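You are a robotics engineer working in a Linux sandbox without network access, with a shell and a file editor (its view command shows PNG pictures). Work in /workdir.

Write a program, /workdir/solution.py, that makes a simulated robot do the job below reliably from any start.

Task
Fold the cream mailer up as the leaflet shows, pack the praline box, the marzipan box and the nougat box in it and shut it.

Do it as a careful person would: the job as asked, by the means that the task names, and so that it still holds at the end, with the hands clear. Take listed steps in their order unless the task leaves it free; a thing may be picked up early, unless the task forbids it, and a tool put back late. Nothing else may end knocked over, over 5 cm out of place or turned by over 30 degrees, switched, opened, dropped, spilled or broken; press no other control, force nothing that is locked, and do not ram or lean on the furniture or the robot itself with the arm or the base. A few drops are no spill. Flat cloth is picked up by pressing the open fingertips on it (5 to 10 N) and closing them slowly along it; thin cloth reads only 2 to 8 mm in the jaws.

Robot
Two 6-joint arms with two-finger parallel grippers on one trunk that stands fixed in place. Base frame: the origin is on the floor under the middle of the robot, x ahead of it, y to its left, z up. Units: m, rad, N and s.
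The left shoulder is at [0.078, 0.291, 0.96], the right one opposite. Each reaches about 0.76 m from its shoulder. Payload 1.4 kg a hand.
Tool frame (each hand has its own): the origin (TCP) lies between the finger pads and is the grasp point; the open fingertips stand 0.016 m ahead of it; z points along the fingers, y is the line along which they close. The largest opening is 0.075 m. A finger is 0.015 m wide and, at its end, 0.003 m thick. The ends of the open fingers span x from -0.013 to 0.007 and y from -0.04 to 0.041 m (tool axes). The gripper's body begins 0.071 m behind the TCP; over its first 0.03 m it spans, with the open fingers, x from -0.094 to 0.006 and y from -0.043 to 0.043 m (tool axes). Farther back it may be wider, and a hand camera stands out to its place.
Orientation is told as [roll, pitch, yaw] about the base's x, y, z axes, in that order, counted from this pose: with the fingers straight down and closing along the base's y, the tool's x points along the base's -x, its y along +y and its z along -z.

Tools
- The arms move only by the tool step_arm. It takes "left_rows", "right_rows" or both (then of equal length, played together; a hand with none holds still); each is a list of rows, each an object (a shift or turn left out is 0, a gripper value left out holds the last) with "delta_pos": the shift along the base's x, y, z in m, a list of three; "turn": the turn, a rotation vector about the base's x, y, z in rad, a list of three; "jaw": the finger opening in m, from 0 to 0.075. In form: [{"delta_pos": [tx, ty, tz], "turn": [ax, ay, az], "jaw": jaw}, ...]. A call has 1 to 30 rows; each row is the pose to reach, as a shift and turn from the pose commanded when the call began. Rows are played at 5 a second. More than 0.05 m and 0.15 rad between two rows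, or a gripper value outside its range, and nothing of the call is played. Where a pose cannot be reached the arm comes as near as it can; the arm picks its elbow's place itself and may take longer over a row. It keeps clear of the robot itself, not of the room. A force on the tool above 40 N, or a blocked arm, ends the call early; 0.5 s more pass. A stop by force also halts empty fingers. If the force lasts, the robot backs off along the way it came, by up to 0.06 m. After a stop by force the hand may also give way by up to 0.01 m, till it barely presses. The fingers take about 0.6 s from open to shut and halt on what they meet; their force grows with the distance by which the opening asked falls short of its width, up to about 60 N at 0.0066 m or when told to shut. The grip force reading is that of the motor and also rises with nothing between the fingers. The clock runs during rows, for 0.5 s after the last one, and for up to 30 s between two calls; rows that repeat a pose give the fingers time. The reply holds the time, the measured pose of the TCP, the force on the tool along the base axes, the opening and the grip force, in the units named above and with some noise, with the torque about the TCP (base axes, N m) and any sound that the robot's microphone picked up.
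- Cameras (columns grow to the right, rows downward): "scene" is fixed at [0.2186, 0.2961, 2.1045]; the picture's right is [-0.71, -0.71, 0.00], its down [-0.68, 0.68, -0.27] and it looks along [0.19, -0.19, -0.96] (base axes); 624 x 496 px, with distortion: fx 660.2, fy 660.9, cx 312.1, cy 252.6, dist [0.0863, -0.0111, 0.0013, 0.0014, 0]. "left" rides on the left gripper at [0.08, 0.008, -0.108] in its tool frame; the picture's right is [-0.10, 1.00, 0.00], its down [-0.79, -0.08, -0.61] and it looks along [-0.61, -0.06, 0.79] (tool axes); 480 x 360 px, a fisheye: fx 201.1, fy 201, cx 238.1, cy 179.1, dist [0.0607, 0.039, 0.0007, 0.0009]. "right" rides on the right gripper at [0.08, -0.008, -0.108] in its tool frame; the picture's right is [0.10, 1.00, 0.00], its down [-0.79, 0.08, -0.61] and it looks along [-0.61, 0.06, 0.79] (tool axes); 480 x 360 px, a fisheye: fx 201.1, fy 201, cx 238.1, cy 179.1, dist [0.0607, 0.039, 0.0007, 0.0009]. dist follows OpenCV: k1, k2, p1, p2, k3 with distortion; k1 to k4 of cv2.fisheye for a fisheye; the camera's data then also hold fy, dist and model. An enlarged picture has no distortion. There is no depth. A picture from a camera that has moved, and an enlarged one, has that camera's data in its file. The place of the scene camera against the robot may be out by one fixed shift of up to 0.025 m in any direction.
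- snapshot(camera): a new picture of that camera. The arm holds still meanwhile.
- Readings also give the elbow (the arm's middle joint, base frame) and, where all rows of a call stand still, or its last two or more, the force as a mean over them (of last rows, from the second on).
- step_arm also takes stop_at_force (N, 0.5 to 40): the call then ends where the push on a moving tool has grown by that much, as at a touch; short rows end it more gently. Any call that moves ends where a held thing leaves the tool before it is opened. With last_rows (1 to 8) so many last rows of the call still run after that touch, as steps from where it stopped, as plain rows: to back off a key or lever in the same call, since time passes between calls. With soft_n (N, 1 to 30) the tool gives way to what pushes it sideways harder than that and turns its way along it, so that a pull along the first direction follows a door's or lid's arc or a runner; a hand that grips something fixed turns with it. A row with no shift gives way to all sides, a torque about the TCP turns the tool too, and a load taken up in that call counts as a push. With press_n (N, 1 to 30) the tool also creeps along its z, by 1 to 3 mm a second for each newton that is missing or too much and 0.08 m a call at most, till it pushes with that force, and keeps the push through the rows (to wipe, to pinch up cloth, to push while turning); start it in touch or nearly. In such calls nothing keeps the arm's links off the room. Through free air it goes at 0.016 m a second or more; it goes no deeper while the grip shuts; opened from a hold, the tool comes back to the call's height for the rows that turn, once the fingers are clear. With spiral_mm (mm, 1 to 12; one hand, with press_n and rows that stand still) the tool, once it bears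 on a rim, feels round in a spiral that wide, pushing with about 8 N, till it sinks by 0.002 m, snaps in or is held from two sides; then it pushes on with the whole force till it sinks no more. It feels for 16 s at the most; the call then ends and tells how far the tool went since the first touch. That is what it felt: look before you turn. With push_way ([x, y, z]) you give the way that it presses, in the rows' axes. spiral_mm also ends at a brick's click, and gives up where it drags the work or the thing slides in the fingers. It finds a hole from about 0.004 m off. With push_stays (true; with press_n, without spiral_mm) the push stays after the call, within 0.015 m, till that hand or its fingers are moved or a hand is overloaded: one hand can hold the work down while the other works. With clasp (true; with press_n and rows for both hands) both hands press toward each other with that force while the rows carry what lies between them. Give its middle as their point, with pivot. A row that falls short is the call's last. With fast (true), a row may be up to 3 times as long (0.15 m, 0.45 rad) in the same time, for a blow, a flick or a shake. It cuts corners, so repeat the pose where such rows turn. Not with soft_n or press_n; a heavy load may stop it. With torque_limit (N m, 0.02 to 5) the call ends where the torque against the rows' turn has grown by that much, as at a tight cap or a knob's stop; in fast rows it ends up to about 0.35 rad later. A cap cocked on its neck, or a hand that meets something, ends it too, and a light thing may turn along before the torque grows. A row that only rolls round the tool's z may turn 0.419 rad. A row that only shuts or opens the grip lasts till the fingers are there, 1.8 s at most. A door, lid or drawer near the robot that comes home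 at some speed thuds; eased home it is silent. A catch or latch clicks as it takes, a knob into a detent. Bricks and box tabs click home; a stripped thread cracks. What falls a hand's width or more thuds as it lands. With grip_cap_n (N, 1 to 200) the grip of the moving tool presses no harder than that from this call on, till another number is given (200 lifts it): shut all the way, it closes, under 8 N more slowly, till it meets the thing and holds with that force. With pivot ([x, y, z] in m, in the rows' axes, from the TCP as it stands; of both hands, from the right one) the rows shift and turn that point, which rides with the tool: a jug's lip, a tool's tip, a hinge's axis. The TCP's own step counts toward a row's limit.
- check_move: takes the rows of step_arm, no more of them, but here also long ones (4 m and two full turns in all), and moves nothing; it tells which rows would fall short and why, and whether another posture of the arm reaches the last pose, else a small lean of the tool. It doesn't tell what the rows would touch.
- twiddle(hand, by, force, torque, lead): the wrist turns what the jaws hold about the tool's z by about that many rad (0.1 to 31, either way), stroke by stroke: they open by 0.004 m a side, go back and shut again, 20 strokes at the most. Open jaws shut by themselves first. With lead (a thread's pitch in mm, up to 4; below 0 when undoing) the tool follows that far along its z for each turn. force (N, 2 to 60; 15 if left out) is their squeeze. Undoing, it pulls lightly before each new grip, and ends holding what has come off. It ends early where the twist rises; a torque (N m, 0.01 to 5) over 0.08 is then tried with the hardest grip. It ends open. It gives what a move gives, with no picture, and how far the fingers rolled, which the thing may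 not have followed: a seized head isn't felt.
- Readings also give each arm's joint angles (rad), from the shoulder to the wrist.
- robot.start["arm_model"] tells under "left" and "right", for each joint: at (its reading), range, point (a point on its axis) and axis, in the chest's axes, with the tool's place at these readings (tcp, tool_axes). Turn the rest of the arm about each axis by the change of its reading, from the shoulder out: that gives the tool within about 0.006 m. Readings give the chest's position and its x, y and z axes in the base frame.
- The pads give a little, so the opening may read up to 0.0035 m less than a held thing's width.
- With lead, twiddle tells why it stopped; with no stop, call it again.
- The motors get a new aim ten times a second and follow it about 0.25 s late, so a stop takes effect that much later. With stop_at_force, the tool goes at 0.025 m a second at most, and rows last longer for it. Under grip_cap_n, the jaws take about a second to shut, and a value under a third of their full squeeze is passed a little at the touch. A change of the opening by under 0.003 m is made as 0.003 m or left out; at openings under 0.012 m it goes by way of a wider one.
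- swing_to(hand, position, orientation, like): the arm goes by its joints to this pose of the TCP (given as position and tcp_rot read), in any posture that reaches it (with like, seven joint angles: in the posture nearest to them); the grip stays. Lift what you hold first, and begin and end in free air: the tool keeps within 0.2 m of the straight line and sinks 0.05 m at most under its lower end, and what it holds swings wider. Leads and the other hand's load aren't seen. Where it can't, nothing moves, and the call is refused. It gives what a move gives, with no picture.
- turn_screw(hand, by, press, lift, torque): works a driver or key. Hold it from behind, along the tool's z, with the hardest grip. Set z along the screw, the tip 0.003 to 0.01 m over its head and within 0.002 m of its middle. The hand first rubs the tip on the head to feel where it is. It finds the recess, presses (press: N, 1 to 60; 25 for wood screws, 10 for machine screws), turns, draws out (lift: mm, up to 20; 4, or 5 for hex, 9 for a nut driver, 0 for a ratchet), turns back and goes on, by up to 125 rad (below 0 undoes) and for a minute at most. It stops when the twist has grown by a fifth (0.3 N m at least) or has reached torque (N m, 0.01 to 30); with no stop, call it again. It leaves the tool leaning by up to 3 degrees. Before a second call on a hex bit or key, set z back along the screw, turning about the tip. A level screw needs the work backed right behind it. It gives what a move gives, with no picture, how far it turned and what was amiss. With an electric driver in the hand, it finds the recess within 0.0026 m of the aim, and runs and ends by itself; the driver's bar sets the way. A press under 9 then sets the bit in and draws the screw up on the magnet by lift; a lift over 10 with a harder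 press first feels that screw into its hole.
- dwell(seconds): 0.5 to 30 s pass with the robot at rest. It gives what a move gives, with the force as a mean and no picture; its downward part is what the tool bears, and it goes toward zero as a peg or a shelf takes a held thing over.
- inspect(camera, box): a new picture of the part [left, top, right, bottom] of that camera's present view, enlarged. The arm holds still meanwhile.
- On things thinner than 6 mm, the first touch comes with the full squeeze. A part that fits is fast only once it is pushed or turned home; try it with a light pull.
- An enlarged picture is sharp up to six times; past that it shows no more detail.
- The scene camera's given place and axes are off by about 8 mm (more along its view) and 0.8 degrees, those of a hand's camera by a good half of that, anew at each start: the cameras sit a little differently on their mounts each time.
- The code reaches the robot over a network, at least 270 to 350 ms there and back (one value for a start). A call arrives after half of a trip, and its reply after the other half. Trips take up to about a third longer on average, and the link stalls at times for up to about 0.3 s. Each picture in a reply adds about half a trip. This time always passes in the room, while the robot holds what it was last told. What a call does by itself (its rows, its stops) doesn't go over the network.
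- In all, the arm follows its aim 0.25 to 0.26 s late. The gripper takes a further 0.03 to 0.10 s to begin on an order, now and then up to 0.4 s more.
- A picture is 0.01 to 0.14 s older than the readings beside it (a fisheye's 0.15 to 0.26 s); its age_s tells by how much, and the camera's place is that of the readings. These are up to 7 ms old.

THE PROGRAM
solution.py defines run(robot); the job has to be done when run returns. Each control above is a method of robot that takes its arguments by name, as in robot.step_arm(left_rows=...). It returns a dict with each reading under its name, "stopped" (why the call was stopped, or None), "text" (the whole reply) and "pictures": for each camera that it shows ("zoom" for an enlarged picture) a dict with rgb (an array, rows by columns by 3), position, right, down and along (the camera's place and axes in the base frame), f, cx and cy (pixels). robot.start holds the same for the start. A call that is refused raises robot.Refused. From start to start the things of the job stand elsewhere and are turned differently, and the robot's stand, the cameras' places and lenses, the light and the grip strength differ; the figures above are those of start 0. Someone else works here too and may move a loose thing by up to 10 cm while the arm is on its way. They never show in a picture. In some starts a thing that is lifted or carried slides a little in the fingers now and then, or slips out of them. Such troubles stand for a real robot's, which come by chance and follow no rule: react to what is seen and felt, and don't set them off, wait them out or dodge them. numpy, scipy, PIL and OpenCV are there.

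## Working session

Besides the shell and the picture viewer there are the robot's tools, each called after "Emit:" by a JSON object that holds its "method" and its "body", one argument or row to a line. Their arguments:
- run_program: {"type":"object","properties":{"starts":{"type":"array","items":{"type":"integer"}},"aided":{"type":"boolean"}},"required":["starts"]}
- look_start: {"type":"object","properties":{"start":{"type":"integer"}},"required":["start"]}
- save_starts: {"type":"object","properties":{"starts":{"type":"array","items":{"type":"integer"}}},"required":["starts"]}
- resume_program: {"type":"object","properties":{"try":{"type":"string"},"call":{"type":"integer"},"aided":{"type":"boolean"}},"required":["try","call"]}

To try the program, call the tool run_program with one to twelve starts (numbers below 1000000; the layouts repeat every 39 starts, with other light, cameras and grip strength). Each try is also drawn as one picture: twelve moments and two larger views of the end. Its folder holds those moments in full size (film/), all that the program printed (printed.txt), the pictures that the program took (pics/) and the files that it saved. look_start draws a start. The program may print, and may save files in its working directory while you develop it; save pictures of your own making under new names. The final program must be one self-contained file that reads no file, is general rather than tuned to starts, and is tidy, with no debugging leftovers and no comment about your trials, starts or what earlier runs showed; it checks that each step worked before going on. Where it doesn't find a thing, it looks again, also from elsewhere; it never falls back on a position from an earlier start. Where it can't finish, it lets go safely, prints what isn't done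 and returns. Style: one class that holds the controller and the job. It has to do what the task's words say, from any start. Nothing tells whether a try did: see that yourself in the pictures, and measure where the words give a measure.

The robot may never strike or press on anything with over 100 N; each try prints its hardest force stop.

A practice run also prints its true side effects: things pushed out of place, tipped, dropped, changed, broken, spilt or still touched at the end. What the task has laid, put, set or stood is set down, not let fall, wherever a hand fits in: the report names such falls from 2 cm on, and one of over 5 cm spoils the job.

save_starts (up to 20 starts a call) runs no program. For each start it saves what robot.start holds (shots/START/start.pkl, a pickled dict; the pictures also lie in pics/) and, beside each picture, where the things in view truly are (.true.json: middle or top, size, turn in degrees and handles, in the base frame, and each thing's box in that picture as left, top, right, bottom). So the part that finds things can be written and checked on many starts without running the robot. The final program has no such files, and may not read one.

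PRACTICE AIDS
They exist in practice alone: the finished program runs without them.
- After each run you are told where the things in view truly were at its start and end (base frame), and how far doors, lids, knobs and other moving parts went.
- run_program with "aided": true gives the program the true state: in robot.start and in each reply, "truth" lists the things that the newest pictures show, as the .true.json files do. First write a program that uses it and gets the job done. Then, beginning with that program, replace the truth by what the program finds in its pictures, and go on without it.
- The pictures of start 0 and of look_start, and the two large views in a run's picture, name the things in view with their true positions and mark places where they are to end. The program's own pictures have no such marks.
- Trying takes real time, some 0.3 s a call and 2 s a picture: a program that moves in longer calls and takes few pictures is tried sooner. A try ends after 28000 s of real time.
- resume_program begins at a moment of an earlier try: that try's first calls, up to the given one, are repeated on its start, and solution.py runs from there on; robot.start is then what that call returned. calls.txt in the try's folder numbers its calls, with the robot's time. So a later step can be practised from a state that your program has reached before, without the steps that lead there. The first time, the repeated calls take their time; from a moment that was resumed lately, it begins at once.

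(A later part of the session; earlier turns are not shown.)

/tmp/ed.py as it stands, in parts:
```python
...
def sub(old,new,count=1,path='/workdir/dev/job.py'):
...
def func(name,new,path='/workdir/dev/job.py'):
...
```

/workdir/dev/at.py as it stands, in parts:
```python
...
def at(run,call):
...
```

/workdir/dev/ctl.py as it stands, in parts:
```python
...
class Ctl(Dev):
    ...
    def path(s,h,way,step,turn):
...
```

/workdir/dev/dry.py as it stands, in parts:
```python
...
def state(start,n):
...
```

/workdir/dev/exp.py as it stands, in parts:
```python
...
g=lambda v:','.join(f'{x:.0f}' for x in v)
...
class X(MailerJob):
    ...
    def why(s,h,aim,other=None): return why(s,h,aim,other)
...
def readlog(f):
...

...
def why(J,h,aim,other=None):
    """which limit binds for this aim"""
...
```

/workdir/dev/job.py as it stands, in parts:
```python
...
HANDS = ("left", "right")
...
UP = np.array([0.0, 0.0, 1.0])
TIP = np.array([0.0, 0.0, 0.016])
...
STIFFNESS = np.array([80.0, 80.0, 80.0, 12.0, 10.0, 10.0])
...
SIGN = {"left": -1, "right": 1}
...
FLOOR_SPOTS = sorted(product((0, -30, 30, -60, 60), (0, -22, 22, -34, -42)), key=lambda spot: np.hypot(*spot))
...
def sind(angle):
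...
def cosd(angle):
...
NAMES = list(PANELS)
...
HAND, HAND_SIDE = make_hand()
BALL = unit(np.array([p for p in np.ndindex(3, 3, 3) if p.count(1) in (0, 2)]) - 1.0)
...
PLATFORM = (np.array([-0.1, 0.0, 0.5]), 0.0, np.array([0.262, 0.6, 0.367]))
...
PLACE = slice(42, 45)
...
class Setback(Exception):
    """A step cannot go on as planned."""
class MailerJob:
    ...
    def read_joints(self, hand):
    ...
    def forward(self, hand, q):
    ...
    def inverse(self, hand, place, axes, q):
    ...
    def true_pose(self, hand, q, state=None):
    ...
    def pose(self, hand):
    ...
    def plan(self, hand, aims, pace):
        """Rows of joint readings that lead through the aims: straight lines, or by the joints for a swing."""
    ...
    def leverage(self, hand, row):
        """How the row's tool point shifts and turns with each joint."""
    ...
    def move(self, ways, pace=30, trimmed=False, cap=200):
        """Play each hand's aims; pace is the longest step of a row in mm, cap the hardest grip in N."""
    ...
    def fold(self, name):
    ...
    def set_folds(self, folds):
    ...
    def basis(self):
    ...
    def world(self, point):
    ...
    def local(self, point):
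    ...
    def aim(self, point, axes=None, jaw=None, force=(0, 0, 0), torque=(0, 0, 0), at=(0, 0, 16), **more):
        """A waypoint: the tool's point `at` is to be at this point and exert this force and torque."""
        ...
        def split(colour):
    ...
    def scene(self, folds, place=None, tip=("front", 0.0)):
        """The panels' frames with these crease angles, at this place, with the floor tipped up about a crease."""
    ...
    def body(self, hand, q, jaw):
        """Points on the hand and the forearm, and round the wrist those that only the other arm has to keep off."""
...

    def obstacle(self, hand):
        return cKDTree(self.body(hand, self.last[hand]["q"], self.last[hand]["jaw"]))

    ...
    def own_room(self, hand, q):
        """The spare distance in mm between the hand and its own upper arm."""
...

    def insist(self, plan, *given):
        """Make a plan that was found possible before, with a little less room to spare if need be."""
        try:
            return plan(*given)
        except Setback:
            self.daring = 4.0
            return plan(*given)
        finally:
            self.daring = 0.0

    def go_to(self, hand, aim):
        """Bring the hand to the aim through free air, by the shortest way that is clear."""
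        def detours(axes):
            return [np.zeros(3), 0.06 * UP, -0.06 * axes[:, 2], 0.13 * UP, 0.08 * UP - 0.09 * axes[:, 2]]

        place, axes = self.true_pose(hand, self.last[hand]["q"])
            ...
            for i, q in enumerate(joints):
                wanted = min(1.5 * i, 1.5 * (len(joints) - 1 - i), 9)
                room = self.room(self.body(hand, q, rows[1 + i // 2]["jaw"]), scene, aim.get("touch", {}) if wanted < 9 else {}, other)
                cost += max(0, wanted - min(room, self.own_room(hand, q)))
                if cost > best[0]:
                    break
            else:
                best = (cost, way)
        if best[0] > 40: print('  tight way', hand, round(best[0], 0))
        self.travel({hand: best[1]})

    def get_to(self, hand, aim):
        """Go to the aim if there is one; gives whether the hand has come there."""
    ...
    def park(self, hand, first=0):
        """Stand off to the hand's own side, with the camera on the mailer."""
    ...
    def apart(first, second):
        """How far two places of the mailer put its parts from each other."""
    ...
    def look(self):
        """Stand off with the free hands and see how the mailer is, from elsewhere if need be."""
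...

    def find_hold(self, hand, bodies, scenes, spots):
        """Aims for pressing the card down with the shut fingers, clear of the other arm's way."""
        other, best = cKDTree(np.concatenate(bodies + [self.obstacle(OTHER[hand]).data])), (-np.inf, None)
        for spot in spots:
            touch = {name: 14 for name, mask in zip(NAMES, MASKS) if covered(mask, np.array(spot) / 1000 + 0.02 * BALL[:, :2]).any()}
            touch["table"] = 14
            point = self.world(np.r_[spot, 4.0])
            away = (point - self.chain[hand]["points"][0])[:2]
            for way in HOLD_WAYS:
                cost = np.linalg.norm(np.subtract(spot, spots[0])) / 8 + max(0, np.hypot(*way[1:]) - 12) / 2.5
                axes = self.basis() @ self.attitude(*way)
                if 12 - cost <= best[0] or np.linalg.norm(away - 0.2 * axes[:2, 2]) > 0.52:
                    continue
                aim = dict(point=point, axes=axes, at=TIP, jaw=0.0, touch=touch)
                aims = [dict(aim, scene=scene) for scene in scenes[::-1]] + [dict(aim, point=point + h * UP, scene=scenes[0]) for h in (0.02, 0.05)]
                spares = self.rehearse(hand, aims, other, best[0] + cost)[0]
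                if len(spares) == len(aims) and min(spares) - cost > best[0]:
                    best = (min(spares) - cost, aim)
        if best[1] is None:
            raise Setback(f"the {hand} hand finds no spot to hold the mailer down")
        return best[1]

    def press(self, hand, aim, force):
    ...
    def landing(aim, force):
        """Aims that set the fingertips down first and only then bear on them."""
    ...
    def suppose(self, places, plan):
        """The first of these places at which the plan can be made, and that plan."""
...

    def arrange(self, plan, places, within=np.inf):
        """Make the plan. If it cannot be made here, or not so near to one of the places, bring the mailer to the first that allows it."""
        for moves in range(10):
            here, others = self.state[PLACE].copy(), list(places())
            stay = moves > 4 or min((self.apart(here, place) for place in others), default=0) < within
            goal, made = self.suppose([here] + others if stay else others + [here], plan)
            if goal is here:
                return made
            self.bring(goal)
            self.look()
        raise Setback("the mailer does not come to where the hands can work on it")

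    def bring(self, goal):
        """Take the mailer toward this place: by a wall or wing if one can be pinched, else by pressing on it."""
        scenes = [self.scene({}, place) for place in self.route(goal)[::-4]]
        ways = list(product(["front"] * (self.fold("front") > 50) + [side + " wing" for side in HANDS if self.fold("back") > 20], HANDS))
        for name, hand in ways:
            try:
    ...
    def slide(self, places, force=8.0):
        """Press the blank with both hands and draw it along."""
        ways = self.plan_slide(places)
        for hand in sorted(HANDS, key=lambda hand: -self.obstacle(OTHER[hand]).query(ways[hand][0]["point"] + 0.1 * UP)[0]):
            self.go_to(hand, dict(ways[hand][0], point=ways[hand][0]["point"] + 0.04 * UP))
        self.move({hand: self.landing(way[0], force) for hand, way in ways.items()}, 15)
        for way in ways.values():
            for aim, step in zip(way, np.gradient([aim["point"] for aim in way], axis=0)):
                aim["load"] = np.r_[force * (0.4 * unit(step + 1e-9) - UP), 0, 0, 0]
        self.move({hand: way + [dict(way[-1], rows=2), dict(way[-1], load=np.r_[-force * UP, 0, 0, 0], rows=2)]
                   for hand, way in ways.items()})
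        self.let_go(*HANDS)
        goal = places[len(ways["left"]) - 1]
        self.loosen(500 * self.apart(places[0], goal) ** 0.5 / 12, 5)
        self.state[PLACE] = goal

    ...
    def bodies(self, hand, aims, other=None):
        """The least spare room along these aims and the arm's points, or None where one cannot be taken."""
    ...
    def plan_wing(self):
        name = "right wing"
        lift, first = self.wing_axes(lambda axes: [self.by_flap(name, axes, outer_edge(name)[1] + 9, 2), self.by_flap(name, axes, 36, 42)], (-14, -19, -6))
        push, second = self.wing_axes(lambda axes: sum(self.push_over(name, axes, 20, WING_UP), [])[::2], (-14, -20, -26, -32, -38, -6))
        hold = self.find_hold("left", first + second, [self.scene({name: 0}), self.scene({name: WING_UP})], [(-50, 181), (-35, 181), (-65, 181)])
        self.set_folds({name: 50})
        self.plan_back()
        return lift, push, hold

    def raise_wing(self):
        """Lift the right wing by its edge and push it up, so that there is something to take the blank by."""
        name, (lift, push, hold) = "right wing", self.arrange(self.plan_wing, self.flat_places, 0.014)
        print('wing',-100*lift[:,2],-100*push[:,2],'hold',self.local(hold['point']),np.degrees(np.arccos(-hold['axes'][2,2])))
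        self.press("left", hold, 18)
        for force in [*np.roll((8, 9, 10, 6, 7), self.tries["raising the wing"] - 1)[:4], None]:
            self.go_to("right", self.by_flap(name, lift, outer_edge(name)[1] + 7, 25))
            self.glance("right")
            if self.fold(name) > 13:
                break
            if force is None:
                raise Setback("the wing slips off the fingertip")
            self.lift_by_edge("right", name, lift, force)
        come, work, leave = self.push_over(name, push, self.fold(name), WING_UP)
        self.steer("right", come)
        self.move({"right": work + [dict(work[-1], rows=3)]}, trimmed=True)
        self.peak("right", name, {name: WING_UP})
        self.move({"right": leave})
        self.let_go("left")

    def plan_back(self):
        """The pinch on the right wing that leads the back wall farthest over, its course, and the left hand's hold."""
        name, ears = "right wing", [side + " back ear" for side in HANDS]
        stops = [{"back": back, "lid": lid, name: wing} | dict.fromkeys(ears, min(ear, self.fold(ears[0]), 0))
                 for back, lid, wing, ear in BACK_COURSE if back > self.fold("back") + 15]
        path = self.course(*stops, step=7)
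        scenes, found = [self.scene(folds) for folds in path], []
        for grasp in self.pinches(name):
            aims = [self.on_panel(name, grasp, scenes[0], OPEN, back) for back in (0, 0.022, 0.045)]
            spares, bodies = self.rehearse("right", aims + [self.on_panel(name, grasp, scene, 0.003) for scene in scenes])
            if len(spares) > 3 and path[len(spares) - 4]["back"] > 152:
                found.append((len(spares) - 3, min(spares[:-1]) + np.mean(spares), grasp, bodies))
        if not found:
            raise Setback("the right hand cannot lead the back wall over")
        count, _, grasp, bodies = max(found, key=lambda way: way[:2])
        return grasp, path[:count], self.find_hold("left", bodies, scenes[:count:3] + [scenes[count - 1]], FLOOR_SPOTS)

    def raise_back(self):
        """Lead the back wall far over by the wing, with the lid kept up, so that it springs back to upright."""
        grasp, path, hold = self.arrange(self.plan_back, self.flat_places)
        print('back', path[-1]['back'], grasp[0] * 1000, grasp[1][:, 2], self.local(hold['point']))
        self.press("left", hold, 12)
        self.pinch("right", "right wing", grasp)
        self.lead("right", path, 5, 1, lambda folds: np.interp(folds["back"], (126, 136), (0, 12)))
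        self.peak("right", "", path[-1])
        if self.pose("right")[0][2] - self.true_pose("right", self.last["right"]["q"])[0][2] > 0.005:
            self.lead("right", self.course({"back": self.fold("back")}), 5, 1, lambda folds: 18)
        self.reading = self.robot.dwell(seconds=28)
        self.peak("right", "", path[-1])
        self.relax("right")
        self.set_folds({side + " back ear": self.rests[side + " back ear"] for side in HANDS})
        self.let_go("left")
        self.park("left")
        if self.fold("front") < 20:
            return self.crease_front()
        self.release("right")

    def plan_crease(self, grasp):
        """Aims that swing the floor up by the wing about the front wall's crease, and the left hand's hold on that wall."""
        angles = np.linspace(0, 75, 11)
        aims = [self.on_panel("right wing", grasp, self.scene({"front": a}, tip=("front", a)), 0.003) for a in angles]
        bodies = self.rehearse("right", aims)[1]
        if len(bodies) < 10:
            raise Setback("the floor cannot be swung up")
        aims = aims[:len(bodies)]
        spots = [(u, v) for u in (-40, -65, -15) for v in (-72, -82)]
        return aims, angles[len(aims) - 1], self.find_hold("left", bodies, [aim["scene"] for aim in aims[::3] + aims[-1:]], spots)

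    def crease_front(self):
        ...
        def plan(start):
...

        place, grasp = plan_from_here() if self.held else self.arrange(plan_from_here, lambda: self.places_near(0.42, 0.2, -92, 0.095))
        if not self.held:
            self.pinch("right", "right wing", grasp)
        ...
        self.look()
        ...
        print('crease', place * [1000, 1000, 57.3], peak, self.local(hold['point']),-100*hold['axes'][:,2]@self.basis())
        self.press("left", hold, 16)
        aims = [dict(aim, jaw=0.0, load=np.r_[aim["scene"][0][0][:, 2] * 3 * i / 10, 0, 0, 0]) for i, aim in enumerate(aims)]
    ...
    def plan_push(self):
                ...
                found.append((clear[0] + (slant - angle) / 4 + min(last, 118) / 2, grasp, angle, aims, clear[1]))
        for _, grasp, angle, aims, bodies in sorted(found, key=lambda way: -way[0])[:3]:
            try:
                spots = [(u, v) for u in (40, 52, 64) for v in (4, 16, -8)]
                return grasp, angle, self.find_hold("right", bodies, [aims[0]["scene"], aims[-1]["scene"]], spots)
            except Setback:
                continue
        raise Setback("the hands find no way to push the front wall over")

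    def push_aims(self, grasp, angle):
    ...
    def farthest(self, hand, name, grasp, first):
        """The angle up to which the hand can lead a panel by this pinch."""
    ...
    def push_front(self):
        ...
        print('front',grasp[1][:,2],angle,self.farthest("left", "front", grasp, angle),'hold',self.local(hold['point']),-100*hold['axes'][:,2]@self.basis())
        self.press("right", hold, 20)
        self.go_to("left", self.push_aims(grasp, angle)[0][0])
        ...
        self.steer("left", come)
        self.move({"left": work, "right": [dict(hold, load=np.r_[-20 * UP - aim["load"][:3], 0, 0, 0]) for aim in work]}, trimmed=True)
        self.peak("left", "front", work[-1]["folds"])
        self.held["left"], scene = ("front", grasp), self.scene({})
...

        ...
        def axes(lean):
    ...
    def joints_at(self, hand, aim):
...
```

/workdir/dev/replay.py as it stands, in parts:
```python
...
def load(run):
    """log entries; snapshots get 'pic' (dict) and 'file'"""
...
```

```bash
cd /workdir; python3 dev/log.py 064_start12 138 146 lr | cut -c1-210; python3 dev/log.py 064_start5 142 150 l q | cut -c1-210; python3 - <<'E'
import sys; sys.path.insert(0,'/workdir/dev')
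from exp import *
for e in readlog('/workdir/runs/064_start5/log.pkl'):
    if 143<e['call']<151 and e['name']=='step_arm':
        print(e['call'],[l[:400] for l in e['reply']['text'].split('\n') if l and not l.startswith(('left_','right_','left joints','right joints','clock','chest'))])
E
```

```text
138  l=-31,-120,40 e=-0,1,-1 F=-1,-1,4 ft=1,-3,2 w=32 r=66,11,1 e=2,-5,-3 F=1,-1,-18 ft=2,-2,-19 w=0  416,203,-91 FW=25 BW=69 RBE=-12 LBE=-12 L=-6
140  l=-30,-120,14 e=0,-2,-1 F=1,1,-4 ft=0,0,-2 w=32 r=64,10,1 e=2,-5,-3 F=1,-1,-18 ft=2,-2,-18 w=0  416,203,-91 FW=25 BW=69 RBE=-12 LBE=-12 L=-6
141  l=-30,-120,14 e=0,-2,-1 F=1,1,-3 ft=-0,1,0 w=32 r=64,10,1 e=2,-5,-3 F=1,-1,-18 ft=3,-2,-18 w=0  416,203,-91 FW=25 BW=69 RBE=-12 LBE=-12 L=-6
142  l=-29,-118,15 e=1,-0,-0 F=0,0,-2 ft=-0,-0,0 w=32 r=64,10,1 e=2,-5,-3 F=1,-1,-18 ft=1,-2,-18 w=0  416,203,-91 FW=25 BW=69 RBE=-12 LBE=-12 L=-6
143  l=-29,-80,49 e=1,-13,-2 F=0,5,-1 ft=1,0,0 w=32 r=55,19,10 e=-7,4,6 F=1,-3,-17 ft=-0,-1,-1 w=0 STOP 430,207,-98 tilt2 FW=45 BW=70 RBE=-12 LBE=-12 L=-6
146  l=-29,-49,58 e=1,19,8 F=-0,1,1 ft=0,0,-1 w=32 r=55,19,9 e=-6,4,5 F=1,-3,-17 ft=0,-1,0 w=0 STOP 433,209,-99 FW=36 BW=70 RBE=-12 LBE=-12 L=-6
142  l=-33,-124,37 e=-3,-3,-2 F=-0,3,-5 ft=3,1,-2 w=32 q=79,17,273,-11,195,-77 d=-5,12,-7,-5,-2,3  404,187,-86 BW=83 LBE=-16 L=-21 RBE=-16 FW=24 RLW=2
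144  l=-33,-119,12 e=-3,-3,-2 F=-0,3,-5 ft=-0,-0,-1 w=32 q=77,34,272,-27,194,-78 d=-2,11,1,-12,-2,-6  404,187,-86 BW=83 LBE=-16 L=-21 RBE=-16 FW=24 RLW=2
145  l=-30,-117,13 e=0,-1,-1 F=-0,2,-3 ft=-0,1,-0 w=32 q=77,34,272,-29,194,-78 d=-1,9,-4,-2,3,-5  404,187,-86 BW=83 LBE=-16 L=-21 RBE=-16 FW=24 RLW=2
146  l=-27,-83,42 e=3,-4,-4 F=0,1,7 ft=1,2,4 w=32 q=68,25,263,-15,193,-87 d=-35,-33,-55,18,9,-39  404,187,-86 BW=83 LBE=-16 L=-21 RBE=-16 FW=55 RLW=2
148  l=-27,-75,46 e=-0,-2,-1 F=-0,0,0 ft=-0,1,-1 w=43 q=69,25,263,-13,191,-87 d=0,0,-2,-3,8,2  404,187,-86 BW=83 LBE=-16 L=-21 RBE=-16 FW=45 RLW=2
149  l=-26,-93,87 e=1,1,0 F=0,-3,5 ft=1,-1,1 w=42 q=75,2,263,10,194,-81 d=8,-8,-9,12,11,8  404,187,-86 BW=83 LBE=-16 L=-21 RBE=-16 FW=31 RLW=2
150  l=-28,-95,146 e=-1,-1,-1 F=0,-2,4 ft=0,-1,2 w=42 q=75,-18,250,43,194,-80 d=1,-6,-14,7,8,2  404,187,-86 BW=83 LBE=-16 L=-21 RBE=-16 FW=31 RLW=2
144 []
145 []
146 ['left hand out of reach, approached as far as the arm can: row 11 (row 11: the arm would meet the other arm; short by 0.008 m and 0.0 rad)']
148 []
149 []
150 []
```

```bash
cd /workdir; cat dev/at.py; cat > /tmp/t2.py <<'E'
import sys; sys.path.insert(0,'/workdir/dev')
from at import *
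L=readlog('/workdir/runs/064_start5/log.pkl')
J=at('064_start5',146)
e=[e for e in L if e['call']==146][0]; J.reading=dict(J.reading,**e['reply'])
q={h:J.read_joints(h) for h in HANDS}
qs={h:J.inverse(h,*J.sent[h],q[h])[0] for h in HANDS}
names=[g(p*1000) for p in HAND]+[f'arm{i//len(BALL)}' for i in range(10*len(BALL))]
for tag,a,b in(('read',q,q),('l read r cmd',q,qs),('cmd',qs,qs)):
    A,B=J.body('left',a['left'],.032),J.body('right',b['right'],0); d,i=cKDTree(B).query(A); k=d.argmin()
    print(tag,round(d[k]*1000),names[k],names[i[k]],g(J.local(A[k])),g(J.local(B[i[k]])))
for h in HANDS:
    print(h,g(100*q[h]),g(100*qs[h])); print([g(1000*p) for p in J.forward(h,q[h])[2]]); print(np.round(J.pose(h)[1].T@J.basis(),2))
E
python3 /tmp/t2.py; grep -l "fell short" runs/*/out.txt; python3 - <<'E'
import sys; sys.path.insert(0,'/workdir/dev')
from exp import *
import glob
for f in sorted(glob.glob('/workdir/runs/0[56]*/calls.txt'))[:1]: print(open(f).read()[:300])
E
```

```text
import sys; sys.path.insert(0,'/workdir/dev')
from exp import *
def at(run,call):
    e=[e for e in readlog(glob.glob(f'/workdir/runs/{run}*')[0]+'/log.pkl') if e['call']==call][0]
    J=X.__new__(X); J.fill(None); J.__dict__.update(e['all'])
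    if e['name']=='step_arm': J.reading=e['reply']
    return J
read 16 -49,15,-32 -81,46,-60 22,-66,107 20,-50,105
l read r cmd 30 -96,46,-60 arm5 69,-67,139 79,-40,148
cmd 14 -92,22,-53 arm5 70,-49,150 79,-40,148
left 68,25,263,-15,193,-87 65,21,257,-13,194,-91
['60,300,919', '76,287,960', '125,247,1216', '221,169,996', '272,127,944', '262,151,898']
[[-1.   0.  -0. ]
 [ 0.   0.9  0.5]
 [ 0.   0.5 -0.9]]
right 84,131,70,92,129,-86 85,145,78,100,130,-85
['60,-300,919', '73,-285,960', '244,-96,1029', '409,89,982', '446,130,918', '417,113,876']
[[ 0.9 -0.  -0.4]
 [-0.  -1.   0. ]
 [-0.4 -0.  -0.9]]
runs/056_start19/out.txt
runs/056_start5/out.txt
runs/064_start5/out.txt
runs/066_start28/out.txt
1 2.6 s step_arm
2 2.9 s snapshot
3 6.6 s step_arm
4 7.0 s snapshot
5 10.9 s step_arm
6 11.3 s snapshot
7 14.9 s step_arm
8 15.3 s snapshot
9 21.5 s step_arm
10 21.9 s snapshot
11 26.2 s step_arm
12 32.4 s step_arm
13 32.8 s snapshot
14 36.7 s step_arm
15 37.2 s snapshot
16 41.2 s step_arm
17 41.6 s
```

```bash
cd /workdir; python3 dev/log.py 064_start0 126 142 l q | cut -c1-190;  python3 dev/log.py 064_start0 119 126 l q | cut -c1-190
```

```text
127  l=23,-103,74 e=-0,-1,-0 F=0,-2,3 ft=-1,-1,1 w=30 q=81,14,264,-13,201,-78 d=5,-13,13,-21,9,-12  437,202,-91 FW=59 RBE=-36 BW=85 LBE=-36 L=-28 RLW=-2
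128  l=24,-105,75 e=0,-0,0 F=0,-3,3 ft=-2,-2,1 w=30 q=82,13,266,-15,202,-80 d=7,-9,10,-14,12,-6  437,202,-91 FW=59 RBE=-36 BW=85 LBE=-36 L=-28 RLW=-2
130  l=27,-73,40 e=3,2,1 F=-0,3,-4 ft=0,0,-1 w=30 q=71,36,252,-20,192,-87 d=-5,9,-10,-7,-6,-9  437,202,-91 FW=59 RBE=-36 BW=85 LBE=-36 L=-28 RLW=-2
131  l=26,-74,40 e=2,2,0 F=-0,2,-3 ft=1,1,-0 w=30 q=71,36,252,-20,192,-88 d=-6,6,-5,-2,-4,-8  437,202,-91 FW=59 RBE=-36 BW=85 LBE=-36 L=-28 RLW=-2
132  l=25,-73,40 e=1,2,0 F=-0,1,-1 ft=-1,-0,-0 w=30 q=70,36,252,-20,192,-88 d=-3,3,0,1,-1,-6  437,202,-91 FW=59 RBE=-36 BW=85 LBE=-36 L=-28 RLW=-2
133  l=26,-74,40 e=1,2,0 F=-0,-0,0 ft=-1,0,-1 w=30 q=70,36,252,-20,192,-88 d=-1,0,6,3,3,-5  437,202,-91 FW=59 RBE=-36 BW=85 LBE=-36 L=-28 RLW=-2
134  l=23,-76,39 e=-1,-0,-1 F=-0,-1,1 ft=-1,-0,-1 w=2 q=71,36,253,-20,193,-88 d=-0,-4,4,6,1,-4  437,202,-92 FW=60 RBE=-36 BW=85 LBE=-36 L=-28 RLW=-2
135  l=87,-68,41 e=0,0,1 F=0,1,-2 ft=3,1,-1 w=2 q=85,48,229,-3,199,-71 d=4,11,-11,4,2,4  444,141,-90 FW=60 RBE=-36 BW=84 LBE=-36 L=-28 RLW=-2
136  l=22,-100,77 e=-2,-2,-2 F=-0,-3,4 ft=-1,-2,1 w=30 q=90,31,232,13,200,-67 d=5,-15,6,7,8,10  444,141,-90 FW=60 RBE=-36 BW=84 LBE=-36 L=-28 RLW=-2
137  l=-41,-96,138 e=154,-39,-84 F=-35,43,-35 ft=1,1,-0 w=30 q=68,13,219,54,193,-43 d=-994,202,-604,644,-782,318  444,141,-90 FW=60 RBE=-36 BW=84 LBE=-36 L=-28 RLW=-2
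139  l=-172,-36,258 e=0,0,2 F=-0,0,-0 ft=-1,0,-0 w=75 q=-32,36,146,128,91,-32 d=-4,8,-6,3,-9,3  444,141,-90 FW=60 RBE=-36 BW=84 LBE=-36 L=-28 RLW=-2
140  l=-172,-36,258 e=0,0,2 F=0,0,-0 ft=-1,0,-0 w=75 q=-32,36,147,128,91,-32 d=-4,8,-7,3,-9,4  444,141,-90 FW=60 RBE=-36 BW=84 LBE=-36 L=-28 RLW=-2
119  l=-27,-66,48 e=3,-1,4 F=1,4,-16 ft=2,3,-17 w=2 q=17,22,251,7,122,-136 d=1,47,27,7,21,24  428,200,-93 FW=75 RBE=-36 BW=86 LBE=-36 L=-27 RLW=-2
120  l=-28,-34,49 e=2,3,6 F=-0,-1,-8 ft=-1,-1,-7 w=2 q=12,79,159,106,116,-141 d=-7,38,11,-43,15,-2  428,200,-93 FW=111 RBE=-36 BW=86 LBE=-36 L=-27 RLW=-2
121  l=-27,-71,44 e=3,5,4 F=0,1,-4 ft=0,1,-6 w=2 q=21,18,284,-52,128,-133 d=2,13,11,12,13,3  437,202,-91 FW=59 RBE=-36 BW=85 LBE=-36 L=-28 RLW=-2
122  l=-48,-97,75 e=0,-1,-0 F=-1,-5,7 ft=-1,-2,1 w=30 q=12,-14,288,-19,124,-141 d=-4,-12,6,15,-6,-14  437,202,-91 FW=59 RBE=-36 BW=85 LBE=-36 L=-28 RLW=-2
123  l=-158,-32,242 e=-0,-1,-1 F=-0,0,1 ft=-1,3,1 w=75 q=-36,34,148,125,112,-29 d=-3,11,-17,11,-7,12  437,202,-91 FW=59 RBE=-36 BW=85 LBE=-36 L=-28 RLW=-2
124  l=-158,-32,242 e=-0,-1,-1 F=-0,0,1 ft=-1,3,1 w=75 q=-36,34,148,125,112,-29 d=-3,11,-17,10,-7,12  437,202,-91 FW=59 RBE=-36 BW=85 LBE=-36 L=-28 RLW=-2
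```

```bash
cd /workdir; cat > /tmp/t2.py <<'E'
import sys; sys.path.insert(0,'/workdir/dev')
from at import *
L=readlog('/workdir/runs/064_start0/log.pkl')
for e in L:
    if e['call'] in (137,): print(e['call'],[l[:300] for l in e['reply']['text'].split('\n') if l and not l.startswith(('left_','right_','left joints','right joints','clock','chest'))])
J=at('064_start0',136); J.held={}
print(g(J.last['right']['q']*100), g(J.local(J.pose('right')[0])))
def travel(ways):
    for h,w in ways.items():
        rows=J.plan(h,w,30); print(len(w),len(rows))
        for r in rows[::2]:
            p,R=J.true_pose(h,r['q']); print(g(r['q']*100),g(J.local(p)),why(J,h,dict(point=p+R@TIP,axes=R,at=TIP,jaw=r['jaw'],scene=J.scene({})),J.obstacle(OTHER[h])),round(J.own_room(h,r['q'])))
J.travel=travel
J.park('left')
E
python3 /tmp/t2.py; grep -h "tight way" runs/06*/out.txt | sort | uniq -c
```

```text
137 ['left hand out of reach, approached as far as the arm can: row 8 (row 8: the arm would meet the other arm; short by 0.018 m and 0.105 rad)']
59,38,155,60,115,74 110,-49,258
  tight way left 185.0
3 36
90,31,232,13,200,-67 24,-106,93 other=19 front@-7,0,16=24 joint2=37 132
98,11,230,38,202,-58 24,-135,145 other=-6 front@103,0,-133=37 joint2=39 100
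86,12,225,45,199,-52 -2,-119,148 other=-7 front@-44,-29,-132=37 right front ear@-81,-31,-60=40 98
74,12,221,52,195,-46 -29,-106,152 other=3 front@-3,-22,-53=37 left front ear@arm=40 95
61,13,216,58,192,-40 -57,-97,156 other=-5 front@arm=37 left front ear@67,-22,-97=40 93
49,13,212,65,188,-34 -85,-91,161 other=15 front@arm=37 left front ear@arm=40 91
36,14,207,72,184,-27 -114,-88,167 front@arm=39 left front ear@arm=40 joint3=52 12
24,14,203,78,181,-21 -142,-88,173 left front ear@arm=42 front@arm=42 joint3=47 12
12,15,199,85,177,-15 -170,-91,181 joint3=42 left front ear@arm=43 front@arm=46 12
-1,16,194,92,173,-9 -196,-96,188 joint3=38 left front ear@arm=45 front@arm=51 12
-13,16,190,98,170,-3 -221,-104,197 joint3=33 left front ear@arm=47 front@arm=55 12
-26,17,185,105,166,3 -245,-114,206 joint3=28 left front ear@arm=48 front@arm=61 12
-38,17,181,112,163,10 -267,-127,216 joint3=24 left front ear@arm=51 front@arm=67 12
-36,22,174,114,147,3 -246,-103,221 joint3=22 left front ear@arm=56 front@arm=71 12
-34,27,167,116,131,-4 -224,-81,228 joint3=21 left front ear@arm=60 front@arm=77 12
-32,32,160,118,116,-11 -202,-60,237 joint3=19 left front ear@arm=62 front@arm=83 12
-29,37,153,120,100,-18 -179,-40,249 joint3=18 left front ear@arm=65 front@arm=88 12
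-28,39,150,121,94,-21 -170,-32,255 joint3=17 left front ear@arm=66 front@arm=89 12
      1   tight way left 185.0
      1   tight way left 202.0
      1   tight way left 362.0
      1   tight way right 62.0
```

```bash
cd /workdir; cp dev/job.py dev/job_ctx17.py; cat dev/ed.py; cat > /tmp/e1.py <<'E'
import sys; sys.path.insert(0,'/workdir/dev')
from ed import *
func('command','''    def give(self, hand, row):
        """How far beyond the row's readings the soft joints have to be sent to push with its load."""
        give = self.leverage(hand, row) @ row["load"] / STIFFNESS
        return give / max(1, np.abs(give).max() / 0.15)

    def command(self, hand, row):
        """The pose to ask for so that the joints come to the row's readings and push with its load."""
        q = row["q"] + self.give(hand, row) + row["way"] * np.where(row["way"] > 0, *self.lag[hand]) + self.trim[hand]
        limits = self.chain[hand]["limits"]
        return self.forward(hand, np.clip(q, limits[:, 0] + 0.01, limits[:, 1] - 0.01))[:2]
''')
sub('''    def obstacle(self, hand):''','''    def sent_body(self, hand, aim):
        """The arm's points as it is commanded at this aim. That is what the robot keeps the other arm off."""
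        row = dict(aim, q=self.joints_at(hand, aim))
        return self.body(hand, row["q"] + self.give(hand, row), aim["jaw"])

    def obstacle(self, hand):''')
sub('''    def find_hold(self, hand, bodies, scenes, spots):
        """Aims for pressing the card down with the shut fingers, clear of the other arm's way."""''','''    def find_hold(self, hand, bodies, scenes, spots, force):
        """The aim for pressing the card down with the shut fingers, clear of the other arm's way."""''')
sub('''                aim = dict(point=point, axes=axes, at=TIP, jaw=0.0, touch=touch)
''','''                aim = dict(point=point, axes=axes, at=TIP, jaw=0.0, touch=touch, load=np.r_[-force * UP, 0, 0, 0])
''')
sub('''                if len(spares) == len(aims) and min(spares) - cost > best[0]:
                    best = (min(spares) - cost, aim)
''','''                if len(spares) == len(aims) and (spare := min(*spares, other.query(self.sent_body(hand, aim))[0].min() * 1000 - 22)) > 0:
                    best = max(best, (spare - cost, aim), key=lambda way: way[0])
''')
func('press','''    def press(self, hand, aim):
        self.go_to(hand, dict(aim, point=aim["point"] + 0.05 * UP, load=np.zeros(6)))
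        self.move({hand: self.landing(aim, -aim["load"][2])}, 15)
''')
sub('''[(-50, 181), (-35, 181), (-65, 181)])''','''[(-50, 181), (-35, 181), (-65, 181)], 18)''')
sub('''self.press("left", hold, 18)''','''self.press("left", hold)''')
sub('''[scenes[count - 1]], FLOOR_SPOTS)''','''[scenes[count - 1]], FLOOR_SPOTS, 12)''')
sub('''self.press("left", hold, 12)''','''self.press("left", hold)''')
sub('''[aim["scene"] for aim in aims[::3] + aims[-1:]], spots)''','''[aim["scene"] for aim in aims[::3] + aims[4:]], spots, 16)''')
sub('''self.press("left", hold, 16)''','''self.press("left", hold)''')
sub('''aims[-1]["scene"]], spots)
            except''','''aims[-1]["scene"]], spots, 20)
            except''')
sub('''self.press("right", hold, 20)''','''self.press("right", hold)''')
E
python3 /tmp/e1.py; grep -n "== " /tmp/out/5.txt | head -8
cat > /tmp/t3.py <<'E'
import sys; sys.path.insert(0,'/workdir/dev')
from dry import *
J=state(5,int(sys.argv[1]))
J.set_folds({'front':26}); J.blocks={'platform':PLATFORM}
for x,y,yaw in product((.39,.42,.44),(.11,.2),(-100,-90,-78)):
  J.state[PLACE]=x,y,np.radians(yaw); J.last['left']=dict(q=J.chain['left']['rest']+[1,0,0,0,0,0],jaw=0)
  for pu in (-0.03,0.03):
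    found=[]
    for slant,angle in product((-24,-12,0,12,24),(62,76)):
        grasp=J.grasp((pu,-0.098,0),(sind(slant),cosd(slant),0),1); aims=sum(J.push_aims(grasp,angle),[])[::2]
        clear=J.bodies('left',aims)
        if clear and (last:=J.farthest('left','front',grasp,angle))>108: found.append((clear[0]+(slant-angle)/4+min(last,118)/2,slant,angle,aims,clear,last))
    o=f'{x} {y} {yaw} pu{pu*1000:.0f}: n{len(found)}'
    for _,slant,angle,aims,clear,last in sorted(found,key=lambda w:-w[0])[:2]:
        spots=sorted(product((0,20,40,60),(-12,4,20)),key=lambda s:np.hypot(s[0]-10,s[1]+12))
        try:
            h=J.find_hold('right',clear[1]+[J.sent_body('left',a) for a in aims[-2:]],[aims[0]['scene'],aims[-1]['scene']],spots,18)
            o+=f" | s{slant} a{angle} c{clear[0]:.0f} l{last} hold {g(J.local(h['point'])[:2])} up {g(-100*h['axes'][:,2]@J.basis())}"
        except Setback: o+=f' | s{slant} a{angle} none'
    print(o,flush=True)
E
```

```text
import re
def sub(old,new,count=1,path='/workdir/dev/job.py'):
    s=open(path).read(); assert s.count(old)>=1,('missing',old[:70]); assert count==0 or s.count(old)==count,(s.count(old),old[:70]); open(path,'w').write(s.replace(old,new))
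def func(name,new,path='/workdir/dev/job.py'):
    s=open(path).read(); m=re.search(r'(    @staticmethod\n)?    def '+name+r'\(.*?\n(?=\n    (def |@|# ----)|\n\n|\Z)',s,re.S); assert m,name
    open(path,'w').write(s[:m.start()]+(new.strip('\n')+'\n' if new else '')+s[m.end()+(0 if new else 1):])
1:== 1 raising the wing sim 16 cpu 0 at 335,194,140
3:== 2 raising the back wall sim 169 cpu 15 at 315,200,-105
6:== 3 raising the front wall sim 300 cpu 22 at 420,200,-92
8:== 4 holding the front wall for the right side sim 355 cpu 23 at 420,200,-92
10:== 5 turning the right front ear in sim 377 cpu 30 at 395,150,-90
12:== 6 turning the right back ear in sim 407 cpu 33 at 395,150,-90
14:== 7 rolling the right side up sim 440 cpu 36 at 395,150,-90
17:== 8 pressing the right side home sim 506 cpu 38 at 395,150,-90
```

```bash
cd /workdir; grep -c "sent_body" dev/job.py; time python3 /tmp/t3.py 3 | cut -c1-170
```

```text
2
420,200,-92 {'front': 38, 'back': 91, 'lid': -31, 'right back ear': -38, 'right wing': -2, 'left back ear': -38}
0.39 0.11 -100 pu-30: n9 | s24 a76 c12 l118 hold 60,-12 up 38,-33,86 | s12 a76 none
0.39 0.11 -100 pu30: n8 | s24 a76 none | s12 a76 none
0.39 0.11 -90 pu-30: n9 | s24 a76 c12 l112 hold 60,-12 up 38,-33,86 | s0 a62 none
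0.39 0.11 -90 pu30: n8 | s24 a62 none | s12 a62 none
0.39 0.11 -78 pu-30: n9 | s24 a76 c12 l112 hold 60,-12 up 38,-33,86 | s24 a62 c5 l116 hold 60,-12 up 39,-17,91
0.39 0.11 -78 pu30: n7 | s24 a62 none | s12 a62 none
0.39 0.2 -100 pu-30: n7 | s24 a76 c10 l118 hold 60,-12 up 38,-33,86 | s12 a76 none
0.39 0.2 -100 pu30: n6 | s12 a76 none | s24 a76 none
0.39 0.2 -90 pu-30: n8 | s0 a76 none | s-12 a62 none
0.39 0.2 -90 pu30: n7 | s0 a62 none | s12 a76 none
0.39 0.2 -78 pu-30: n8 | s12 a76 none | s0 a62 none
0.39 0.2 -78 pu30: n8 | s12 a62 none | s24 a76 none
0.42 0.11 -100 pu-30: n10 | s24 a76 c12 l118 hold 60,-12 up 38,-33,86 | s12 a76 none
0.42 0.11 -100 pu30: n7 | s24 a62 none | s24 a76 none
0.42 0.11 -90 pu-30: n8 | s24 a76 c12 l112 hold 60,-12 up 38,-33,86 | s0 a62 none
0.42 0.11 -90 pu30: n6 | s24 a62 none | s12 a62 none
0.42 0.11 -78 pu-30: n8 | s24 a62 c10 l116 hold 60,-12 up 39,-17,91 | s12 a62 c12 l116 hold 60,-12 up 21,17,96
0.42 0.11 -78 pu30: n6 | s24 a62 none | s12 a62 none
0.42 0.2 -100 pu-30: n9 | s24 a76 c12 l118 hold 60,-12 up 38,-33,86 | s12 a76 none
0.42 0.2 -100 pu30: n7 | s24 a76 none | s12 a76 none
0.42 0.2 -90 pu-30: n8 | s24 a76 c12 l112 hold 60,-12 up 38,-33,86 | s12 a76 none
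0.42 0.2 -90 pu30: n7 | s24 a76 none | s0 a62 none
0.42 0.2 -78 pu-30: n9 | s24 a76 c10 l112 hold 60,-12 up 38,-33,86 | s12 a76 none
0.42 0.2 -78 pu30: n8 | s12 a62 none | s24 a62 none
0.44 0.11 -100 pu-30: n8 | s24 a76 c12 l118 hold 60,-12 up 38,-33,86 | s12 a62 c12 l110 hold 60,-12 up 53,-32,78
0.44 0.11 -100 pu30: n6 | s24 a62 none | s24 a76 none
0.44 0.11 -90 pu-30: n7 | s24 a76 c12 l112 hold 60,-12 up 38,-33,86 | s12 a62 c12 l110 hold 60,20 up 53,-32,78
0.44 0.11 -90 pu30: n6 | s24 a62 none | s12 a62 none
0.44 0.11 -78 pu-30: n7 | s24 a62 c12 l116 hold 60,-12 up 39,-17,91 | s12 a62 c12 l116 hold 60,4 up 39,0,92
0.44 0.11 -78 pu30: n6 | s24 a62 none | s12 a62 none
0.44 0.2 -100 pu-30: n10 | s24 a76 c12 l118 hold 60,-12 up 38,-33,86 | s12 a76 none
0.44 0.2 -100 pu30: n8 | s24 a76 none | s12 a76 none
0.44 0.2 -90 pu-30: n10 | s24 a76 c12 l112 hold 60,-12 up 38,-33,86 | s12 a76 none
0.44 0.2 -90 pu30: n8 | s24 a76 none | s0 a62 none
0.44 0.2 -78 pu-30: n9 | s24 a76 c12 l112 hold 60,-12 up 38,-33,86 | s12 a76 none
0.44 0.2 -78 pu30: n7 | s24 a62 none | s12 a62 none
real	0m42.008s
user	0m41.288s
sys	0m0.157s
```

```bash
cd /workdir; sed -i 's/(-24,-12,0,12,24),(62,76)/(0,12,24,36),(62,76)/; s/cosd(slant),0),1)/cosd(slant),0),-1)/; s/(.39,.42,.44),(.11,.2),(-100,-90,-78)/(.40,.43),(.12,.2),(-100,-90,-78)/; s/product((0,20,40,60),(-12,4,20))/product((-20,0,20,40,60),(-12,4,20))/' /tmp/t3.py; time python3 /tmp/t3.py 3 | cut -c1-170
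```

```text
420,200,-92 {'front': 38, 'back': 91, 'lid': -31, 'right back ear': -38, 'right wing': -2, 'left back ear': -38}
0.4 0.12 -100 pu-30: n2 | s12 a76 c12 l118 hold 60,-12 up 38,-33,86 | s0 a76 none
0.4 0.12 -100 pu30: n4 | s24 a76 c8 l112 hold 60,-12 up 53,-32,78 | s12 a76 none
0.4 0.12 -90 pu-30: n1 | s12 a76 c5 l112 hold 60,-12 up 38,-33,86
0.4 0.12 -90 pu30: n0
0.4 0.12 -78 pu-30: n0
0.4 0.12 -78 pu30: n0
0.4 0.2 -100 pu-30: n3 | s12 a76 c12 l118 hold 60,-12 up 38,-33,86 | s0 a76 none
0.4 0.2 -100 pu30: n4 | s12 a76 none | s24 a76 c8 l112 hold 60,-12 up 53,-32,78
0.4 0.2 -90 pu-30: n2 | s12 a76 c8 l112 hold 60,-12 up 38,-33,86 | s0 a76 c9 l112 hold 60,4 up 52,-47,71
0.4 0.2 -90 pu30: n2 | s24 a76 c8 l112 hold 60,-12 up 53,-32,78 | s12 a76 none
0.4 0.2 -78 pu-30: n1 | s12 a76 c2 l112 hold 60,-12 up 38,-33,86
0.4 0.2 -78 pu30: n0
0.43 0.12 -100 pu-30: n4 | s12 a76 c12 l118 hold 60,-12 up 38,-33,86 | s0 a76 none
0.43 0.12 -100 pu30: n6 | s24 a62 c8 l110 hold 60,-12 up 53,-32,78 | s12 a76 none
0.43 0.12 -90 pu-30: n2 | s12 a76 c8 l112 hold 60,-12 up 38,-33,86 | s12 a62 c2 l110 hold 60,-12 up 20,-34,92
0.43 0.12 -90 pu30: n2 | s24 a62 c0 l110 hold 60,-12 up 53,-32,78 | s24 a76 c1 l112 hold 60,-12 up 53,-32,78
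0.43 0.12 -78 pu-30: n0
0.43 0.12 -78 pu30: n0
0.43 0.2 -100 pu-30: n4 | s12 a76 c12 l118 hold 60,-12 up 38,-33,86 | s0 a76 none
0.43 0.2 -100 pu30: n6 | s24 a62 c9 l110 hold 60,-12 up 53,-32,78 | s12 a76 none
0.43 0.2 -90 pu-30: n2 | s12 a76 c12 l112 hold 60,-12 up 38,-33,86 | s0 a76 c12 l112 hold 60,4 up 52,-47,71
0.43 0.2 -90 pu30: n6 | s12 a76 none | s24 a76 c8 l112 hold 60,-12 up 53,-32,78
0.43 0.2 -78 pu-30: n1 | s12 a76 c7 l112 hold 60,-12 up 38,-33,86
0.43 0.2 -78 pu30: n0
real	0m22.380s
user	0m21.667s
sys	0m0.144s
```

```bash
cd /workdir; for d in runs/05[89]* runs/06[0-4]*; do grep -A4 "^front \[" $d/out.txt | grep "^front\|peak [0-9]\|Setback\|stumble" | head -3 | cut -c1-135 | sed "s/^/${d:5:11} /"; done
```

```text
058_start12 front [0.3 1.  0. ] 76 112 hold [64. -8.  4.] [ 53.3 -32.3  78.2]
058_start12 #128 peak 76 395s l=-31,-74,49 e=-1,-7,-2 r=1 F=0.1,3.7,-0.1 w=32   | 413,195,-89 FW=66 BW=79 RBE=-8 LBE=-8? L=-19 RLW=3
058_start19 front [0.4 0.9 0. ] 76 112 hold [64. -8.  4.] [ 38.3 -33.3  86.2]
058_start19 #112 peak 76 344s l=-30,-71,50 e=-0,-4,-0 r=1 F=-0.3,2.7,0.6 w=33   | 419,201,-93 FW=71 LBE=-21? BW=83 LLW=-5? L=-24? RBE=-21 RLW=-3
063_start12 front [0.3 1.  0. ] 76 112 hold [64. -8.  4.] [ 53.3 -32.3  78.2]
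063_start12 #116 peak 76 398s l=-30,-67,54 e=-0,0,4 r=1 F=0.1,3.4,-0.3 w=32   | 417,194,-90 FW=72 BW=82 RBE=-16 LBE=-16? L=-23
063_start23 front [0.3 1.  0. ] 76 112 hold [64. -8.  4.] [ 53.3 -32.3  78.2]
063_start23 Setback in raising the front wall: stopped in row 17 (right hand): the arm was blocked (hand on something outside); the commanded pose 
063_start23 front [0.3 1.  0. ] 76 112 hold [64. -8.  4.] [ 53.3 -32.3  78.2]
063_start5 front [0.4 0.9 0. ] 76 112 hold [64. -8.  4.] [ 38.3 -33.3  86.2]
063_start5 #187 peak 76 634s l=-28,-71,52 e=2,-4,1 r=1 F=-0.2,3.0,1.3 w=32   | 416,198,-91 BW=81 LBE=-41? L=-19 LLW=-4? RBE=-41 FW=72 RLW=-2
063_start7 front [0.3 1.  0. ] 76 112 hold [64. -8.  4.] [ 53.3 -32.3  78.2]
063_start7 Setback in raising the front wall: stopped in row 17 (right hand): the arm was blocked (hand on something outside); the commanded pose 
063_start7 front [0.4 0.9 0. ] 76 112 hold [64. -8.  4.] [ 38.3 -33.3  86.2]
064_start0 front [0.4 0.9 0. ] 76 112 hold [64. -8.  4.] [ 38.3 -33.3  86.2]
064_start0 #115 peak 76 390s l=-28,-69,55 e=2,-1,5 r=1 F=-0.1,2.8,1.3 w=32   | 426,201,-92 FW=76 RBE=-36 BW=86 LBE=-36? L=-27 RLW=-2
064_start12 front [0.4 0.9 0. ] 76 118 hold [64. 16.  4.] [ 20.4 -34.   91.8]
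064_start12    stumble stopped in row 17 (right hand): the arm was blocked (hand on something
064_start12    stumble stopped in row 4 (right hand): the arm was blocked (hand on something 
064_start28 front [0.3 1.  0. ] 76 112 hold [64. -8.  4.] [ 53.3 -32.3  78.2]
064_start28 #123 peak 76 401s l=-28,-71,50 e=2,-3,-0 r=1 F=-0.2,3.1,1.0 w=33   | 406,193,-89 RBE=-34 BW=87 FW=69 L=-27 LBE=-34?
064_start5 front [0. 1. 0.] 62 116 hold [64.  4.  4.] [39.1 -0.  92.1]
064_start5 Setback in raising the front wall: the left hand fell short.
064_start5 front [0. 1. 0.] 62 116 hold [64.  4.  4.] [39.1 -0.  92.1]
```

```bash
cd /workdir; cat > /tmp/e1.py <<'E'
import sys; sys.path.insert(0,'/workdir/dev')
from ed import *
func('press','''    def press(self, hand, aim):
        self.go_to(hand, dict(aim, point=aim["point"] + 0.05 * UP, load=np.zeros(6)))
        self.move({hand: self.landing(aim)}, 15)
''')
func('landing','''    @staticmethod
    def landing(aim):
        """Aims that set the fingertips down first and only then bear on them."""
        on = dict(aim, point=aim["point"] - 0.003 * UP, load=np.zeros(6))
        return [dict(on, point=aim["point"] + 0.01 * UP), dict(on, pace=4), dict(on, rows=2), dict(aim, rows=2), dict(aim, rows=2)]
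''')
sub('''self.landing(way[0], force) for''','''self.landing(dict(way[0], load=np.r_[-force * UP, 0, 0, 0])) for''')
sub('''        for _, grasp, angle, aims, bodies in sorted(found, key=lambda way: -way[0])[:3]:
            try:
                spots = [(u, v) for u in (40, 52, 64) for v in (4, 16, -8)]
                return grasp, angle, self.find_hold("right", bodies, [aims[0]["scene"], aims[-1]["scene"]], spots, 20)
            except Setback:
                continue
''','''        for _, grasp, angle, aims, bodies in sorted(found, key=lambda way: -way[0])[:4]:
            with suppress(Setback):
                bodies += [self.sent_body("left", aim) for aim in aims[-2:]]
                hold = self.find_hold("right", bodies, [aims[0]["scene"], aims[-1]["scene"]], list(product((52, 64), (-12, -22, -4))), 20)
                return grasp, angle, dict(hold, load=hold["load"] + np.r_[self.basis() @ (0, -2.5, 0), 0, 0, 0])
''')
sub('''        self.move({"left": work, "right": [dict(hold, load=np.r_[-20 * UP - aim["load"][:3], 0, 0, 0]) for aim in work]}, trimmed=True)
''','''        self.move({"left": work}, trimmed=True)
''')
# go_to
sub('''            return [np.zeros(3), 0.06 * UP, -0.06 * axes[:, 2], 0.13 * UP, 0.08 * UP - 0.09 * axes[:, 2]]
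''','''            return [np.zeros(3), 0.06 * UP, -0.06 * axes[:, 2], 0.13 * UP, 0.08 * UP - 0.09 * axes[:, 2], np.array([0, -0.08 * SIGN[hand], 0.025])]
''')
sub('''        if best[0] > 40: print('  tight way', hand, round(best[0], 0))
''','''        if best[0] > 40: print('  tight way', hand, round(best[0], 0))
        if best[0] > 150:
            raise Setback(f"the {hand} hand finds no free way")
''')
func('arrange','''    def arrange(self, plan, places, within=np.inf):
        """Make the plan. If it cannot be made here, or not so near to one of the places, bring the mailer to the first that allows it."""
        goal = None
        for moves in range(10):
            here, others = self.state[PLACE].copy(), list(places())
            stay = moves > 4 or min((self.apart(here, place) for place in others), default=0) < within
            if stay and goal is not None and self.apart(here, goal) < 0.02:
                with suppress(Setback):
                    return self.insist(self.suppose, [here], plan)[1]
                others = [place for place in others if self.apart(here, place) > 0.015]
            goal, made = self.suppose([here] + others if stay else others + [here], plan)
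            if goal is here:
                return made
            self.bring(goal)
            self.look()
        raise Setback("the mailer does not come to where the hands can work on it")
''')
func('insist','''    def insist(self, plan, *given):
        """Make a plan that was found possible before, with a little less room to spare if need be."""
        daring = self.daring
        try:
            return plan(*given)
        except Setback:
            self.daring = 4.0
            return plan(*given)
        finally:
            self.daring = daring
''')
E
python3 /tmp/e1.py; cat > /tmp/t2.py <<'E'
import sys; sys.path.insert(0,'/workdir/dev')
from at import *
J=at('064_start12',102); print(g(J.state[PLACE]*[1000,1000,57.3]),{n:round(J.fold(n)) for n in NAMES if abs(J.fold(n))>1})
grasp=J.held['right'][1]
p,R=J.true_pose('left',J.last['left']['q']); 
for a in np.linspace(0,75,11):
    print(a,why(J,'left',dict(point=J.world(np.array([-15,-82,4.])),axes=R,at=TIP,jaw=0,scene=J.scene({'front':a},tip=('front',a)),touch={'front':14,'table':14})))
aims,peak,hold=J.plan_crease(grasp); print(peak,g(J.local(hold['point'])),g(-100*hold['axes'][:,2]@J.basis()))
E
python3 /tmp/t2.py; python3 dev/log.py 064_start12 102 108 lr | cut -c1-230
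```

```text
402,197,-91 {'back': 87, 'lid': -31, 'right back ear': -17, 'right wing': -2, 'left back ear': -24}
0.0 joint2=0 front@6,-5,-1=9 table@6,-5,-1=11
7.5 joint2=0 front@6,-5,-1=9 table@6,-5,-1=11
15.0 joint2=0 front@6,-5,-1=9 table@6,-5,-1=11
22.5 joint2=0 front@6,-5,-1=9 table@6,-5,-1=11
30.0 joint2=0 front@6,-5,-1=9 table@6,-5,-1=11
37.5 joint2=0 front@6,-5,-1=9 table@6,-5,-1=11
45.0 joint2=0 front@6,-5,-1=9 table@6,-5,-1=11
52.5 joint2=0 lid@arm=9 front@6,-5,-1=9
60.0 lid@arm=-3 tuck@arm=-1 joint2=0
67.5 joint2=0 tuck@arm=2 lid@arm=2
75.0 tuck@arm=-0 joint2=0 lid@arm=0
75.0 -65,-72,4 -37,-49,79
102  l=-15,-82,54 e=-0,0,0 F=-1,-2,5 ft=0,-2,0 w=0 r=113,94,115 e=1,-2,4 F=-0,1,-2 ft=-1,4,-1 w=2  408,195,-91 BW=80 RBE=-14 LBE=-14 L=-21 RLW=-2
103  l=-19,-90,-0 e=-4,-8,-4 F=-1,-2,-10 ft=-0,-2,-6 w=0 r=113,94,115 e=1,-1,4 F=-0,1,-2 ft=-0,4,-3 w=2  408,195,-91 BW=80 RBE=-14 LBE=-14 L=-21 RLW=-2
104  l=-15,-86,3 e=-0,-4,-1 F=-1,-1,-13 ft=-2,-2,-10 w=0 r=116,-91,188 e=4,22,11 F=-0,-7,-1 ft=-1,-6,-3 w=2  384,182,-100 tilt53 FW=49 BW=74 RBE=-14 LBE=-14 L=3 TF=-10
105  l=-15,-86,4 e=0,-4,-0 F=-1,-0,-13 ft=-2,-2,-10 w=0 r=117,-96,188 e=5,25,14 F=-1,-7,-1 ft=-2,-6,-4 w=2  384,179,-102 tilt54 FW=49 BW=71 RBE=-14 LBE=-14 L=8 RLW=-2 TF=-12
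106  l=-18,-85,4 e=-3,-3,-0 F=0,0,-15 ft=-0,-0,-10 w=0 r=114,25,175 e=2,4,4 F=-2,0,-2 ft=-2,2,0 w=2  406,188,-97 tilt22 FW=21 LFE=3 LOW=3 BW=77 RBE=-14 LBE=-14 L=-7 RLW=-8
107  l=-16,-101,73 e=-1,1,-1 F=-2,-6,10 ft=1,1,2 w=0 r=112,97,115 e=-0,1,4 F=1,-0,-1 ft=-1,3,-2 w=2  390,182,-83 tilt4 FW=18 BW=73 RBE=-14 LBE=-14 L=-8 RLW=5
108  l=-15,-101,74 e=-0,1,-0 F=-2,-6,10 ft=1,-1,1 w=0 r=157,100,116 e=1,-2,-4 F=1,-0,2 ft=-0,-1,2 w=30  391,182,-83 FW=18 BW=73 RBE=-14 LBE=-14 L=-6 RLW=5
```

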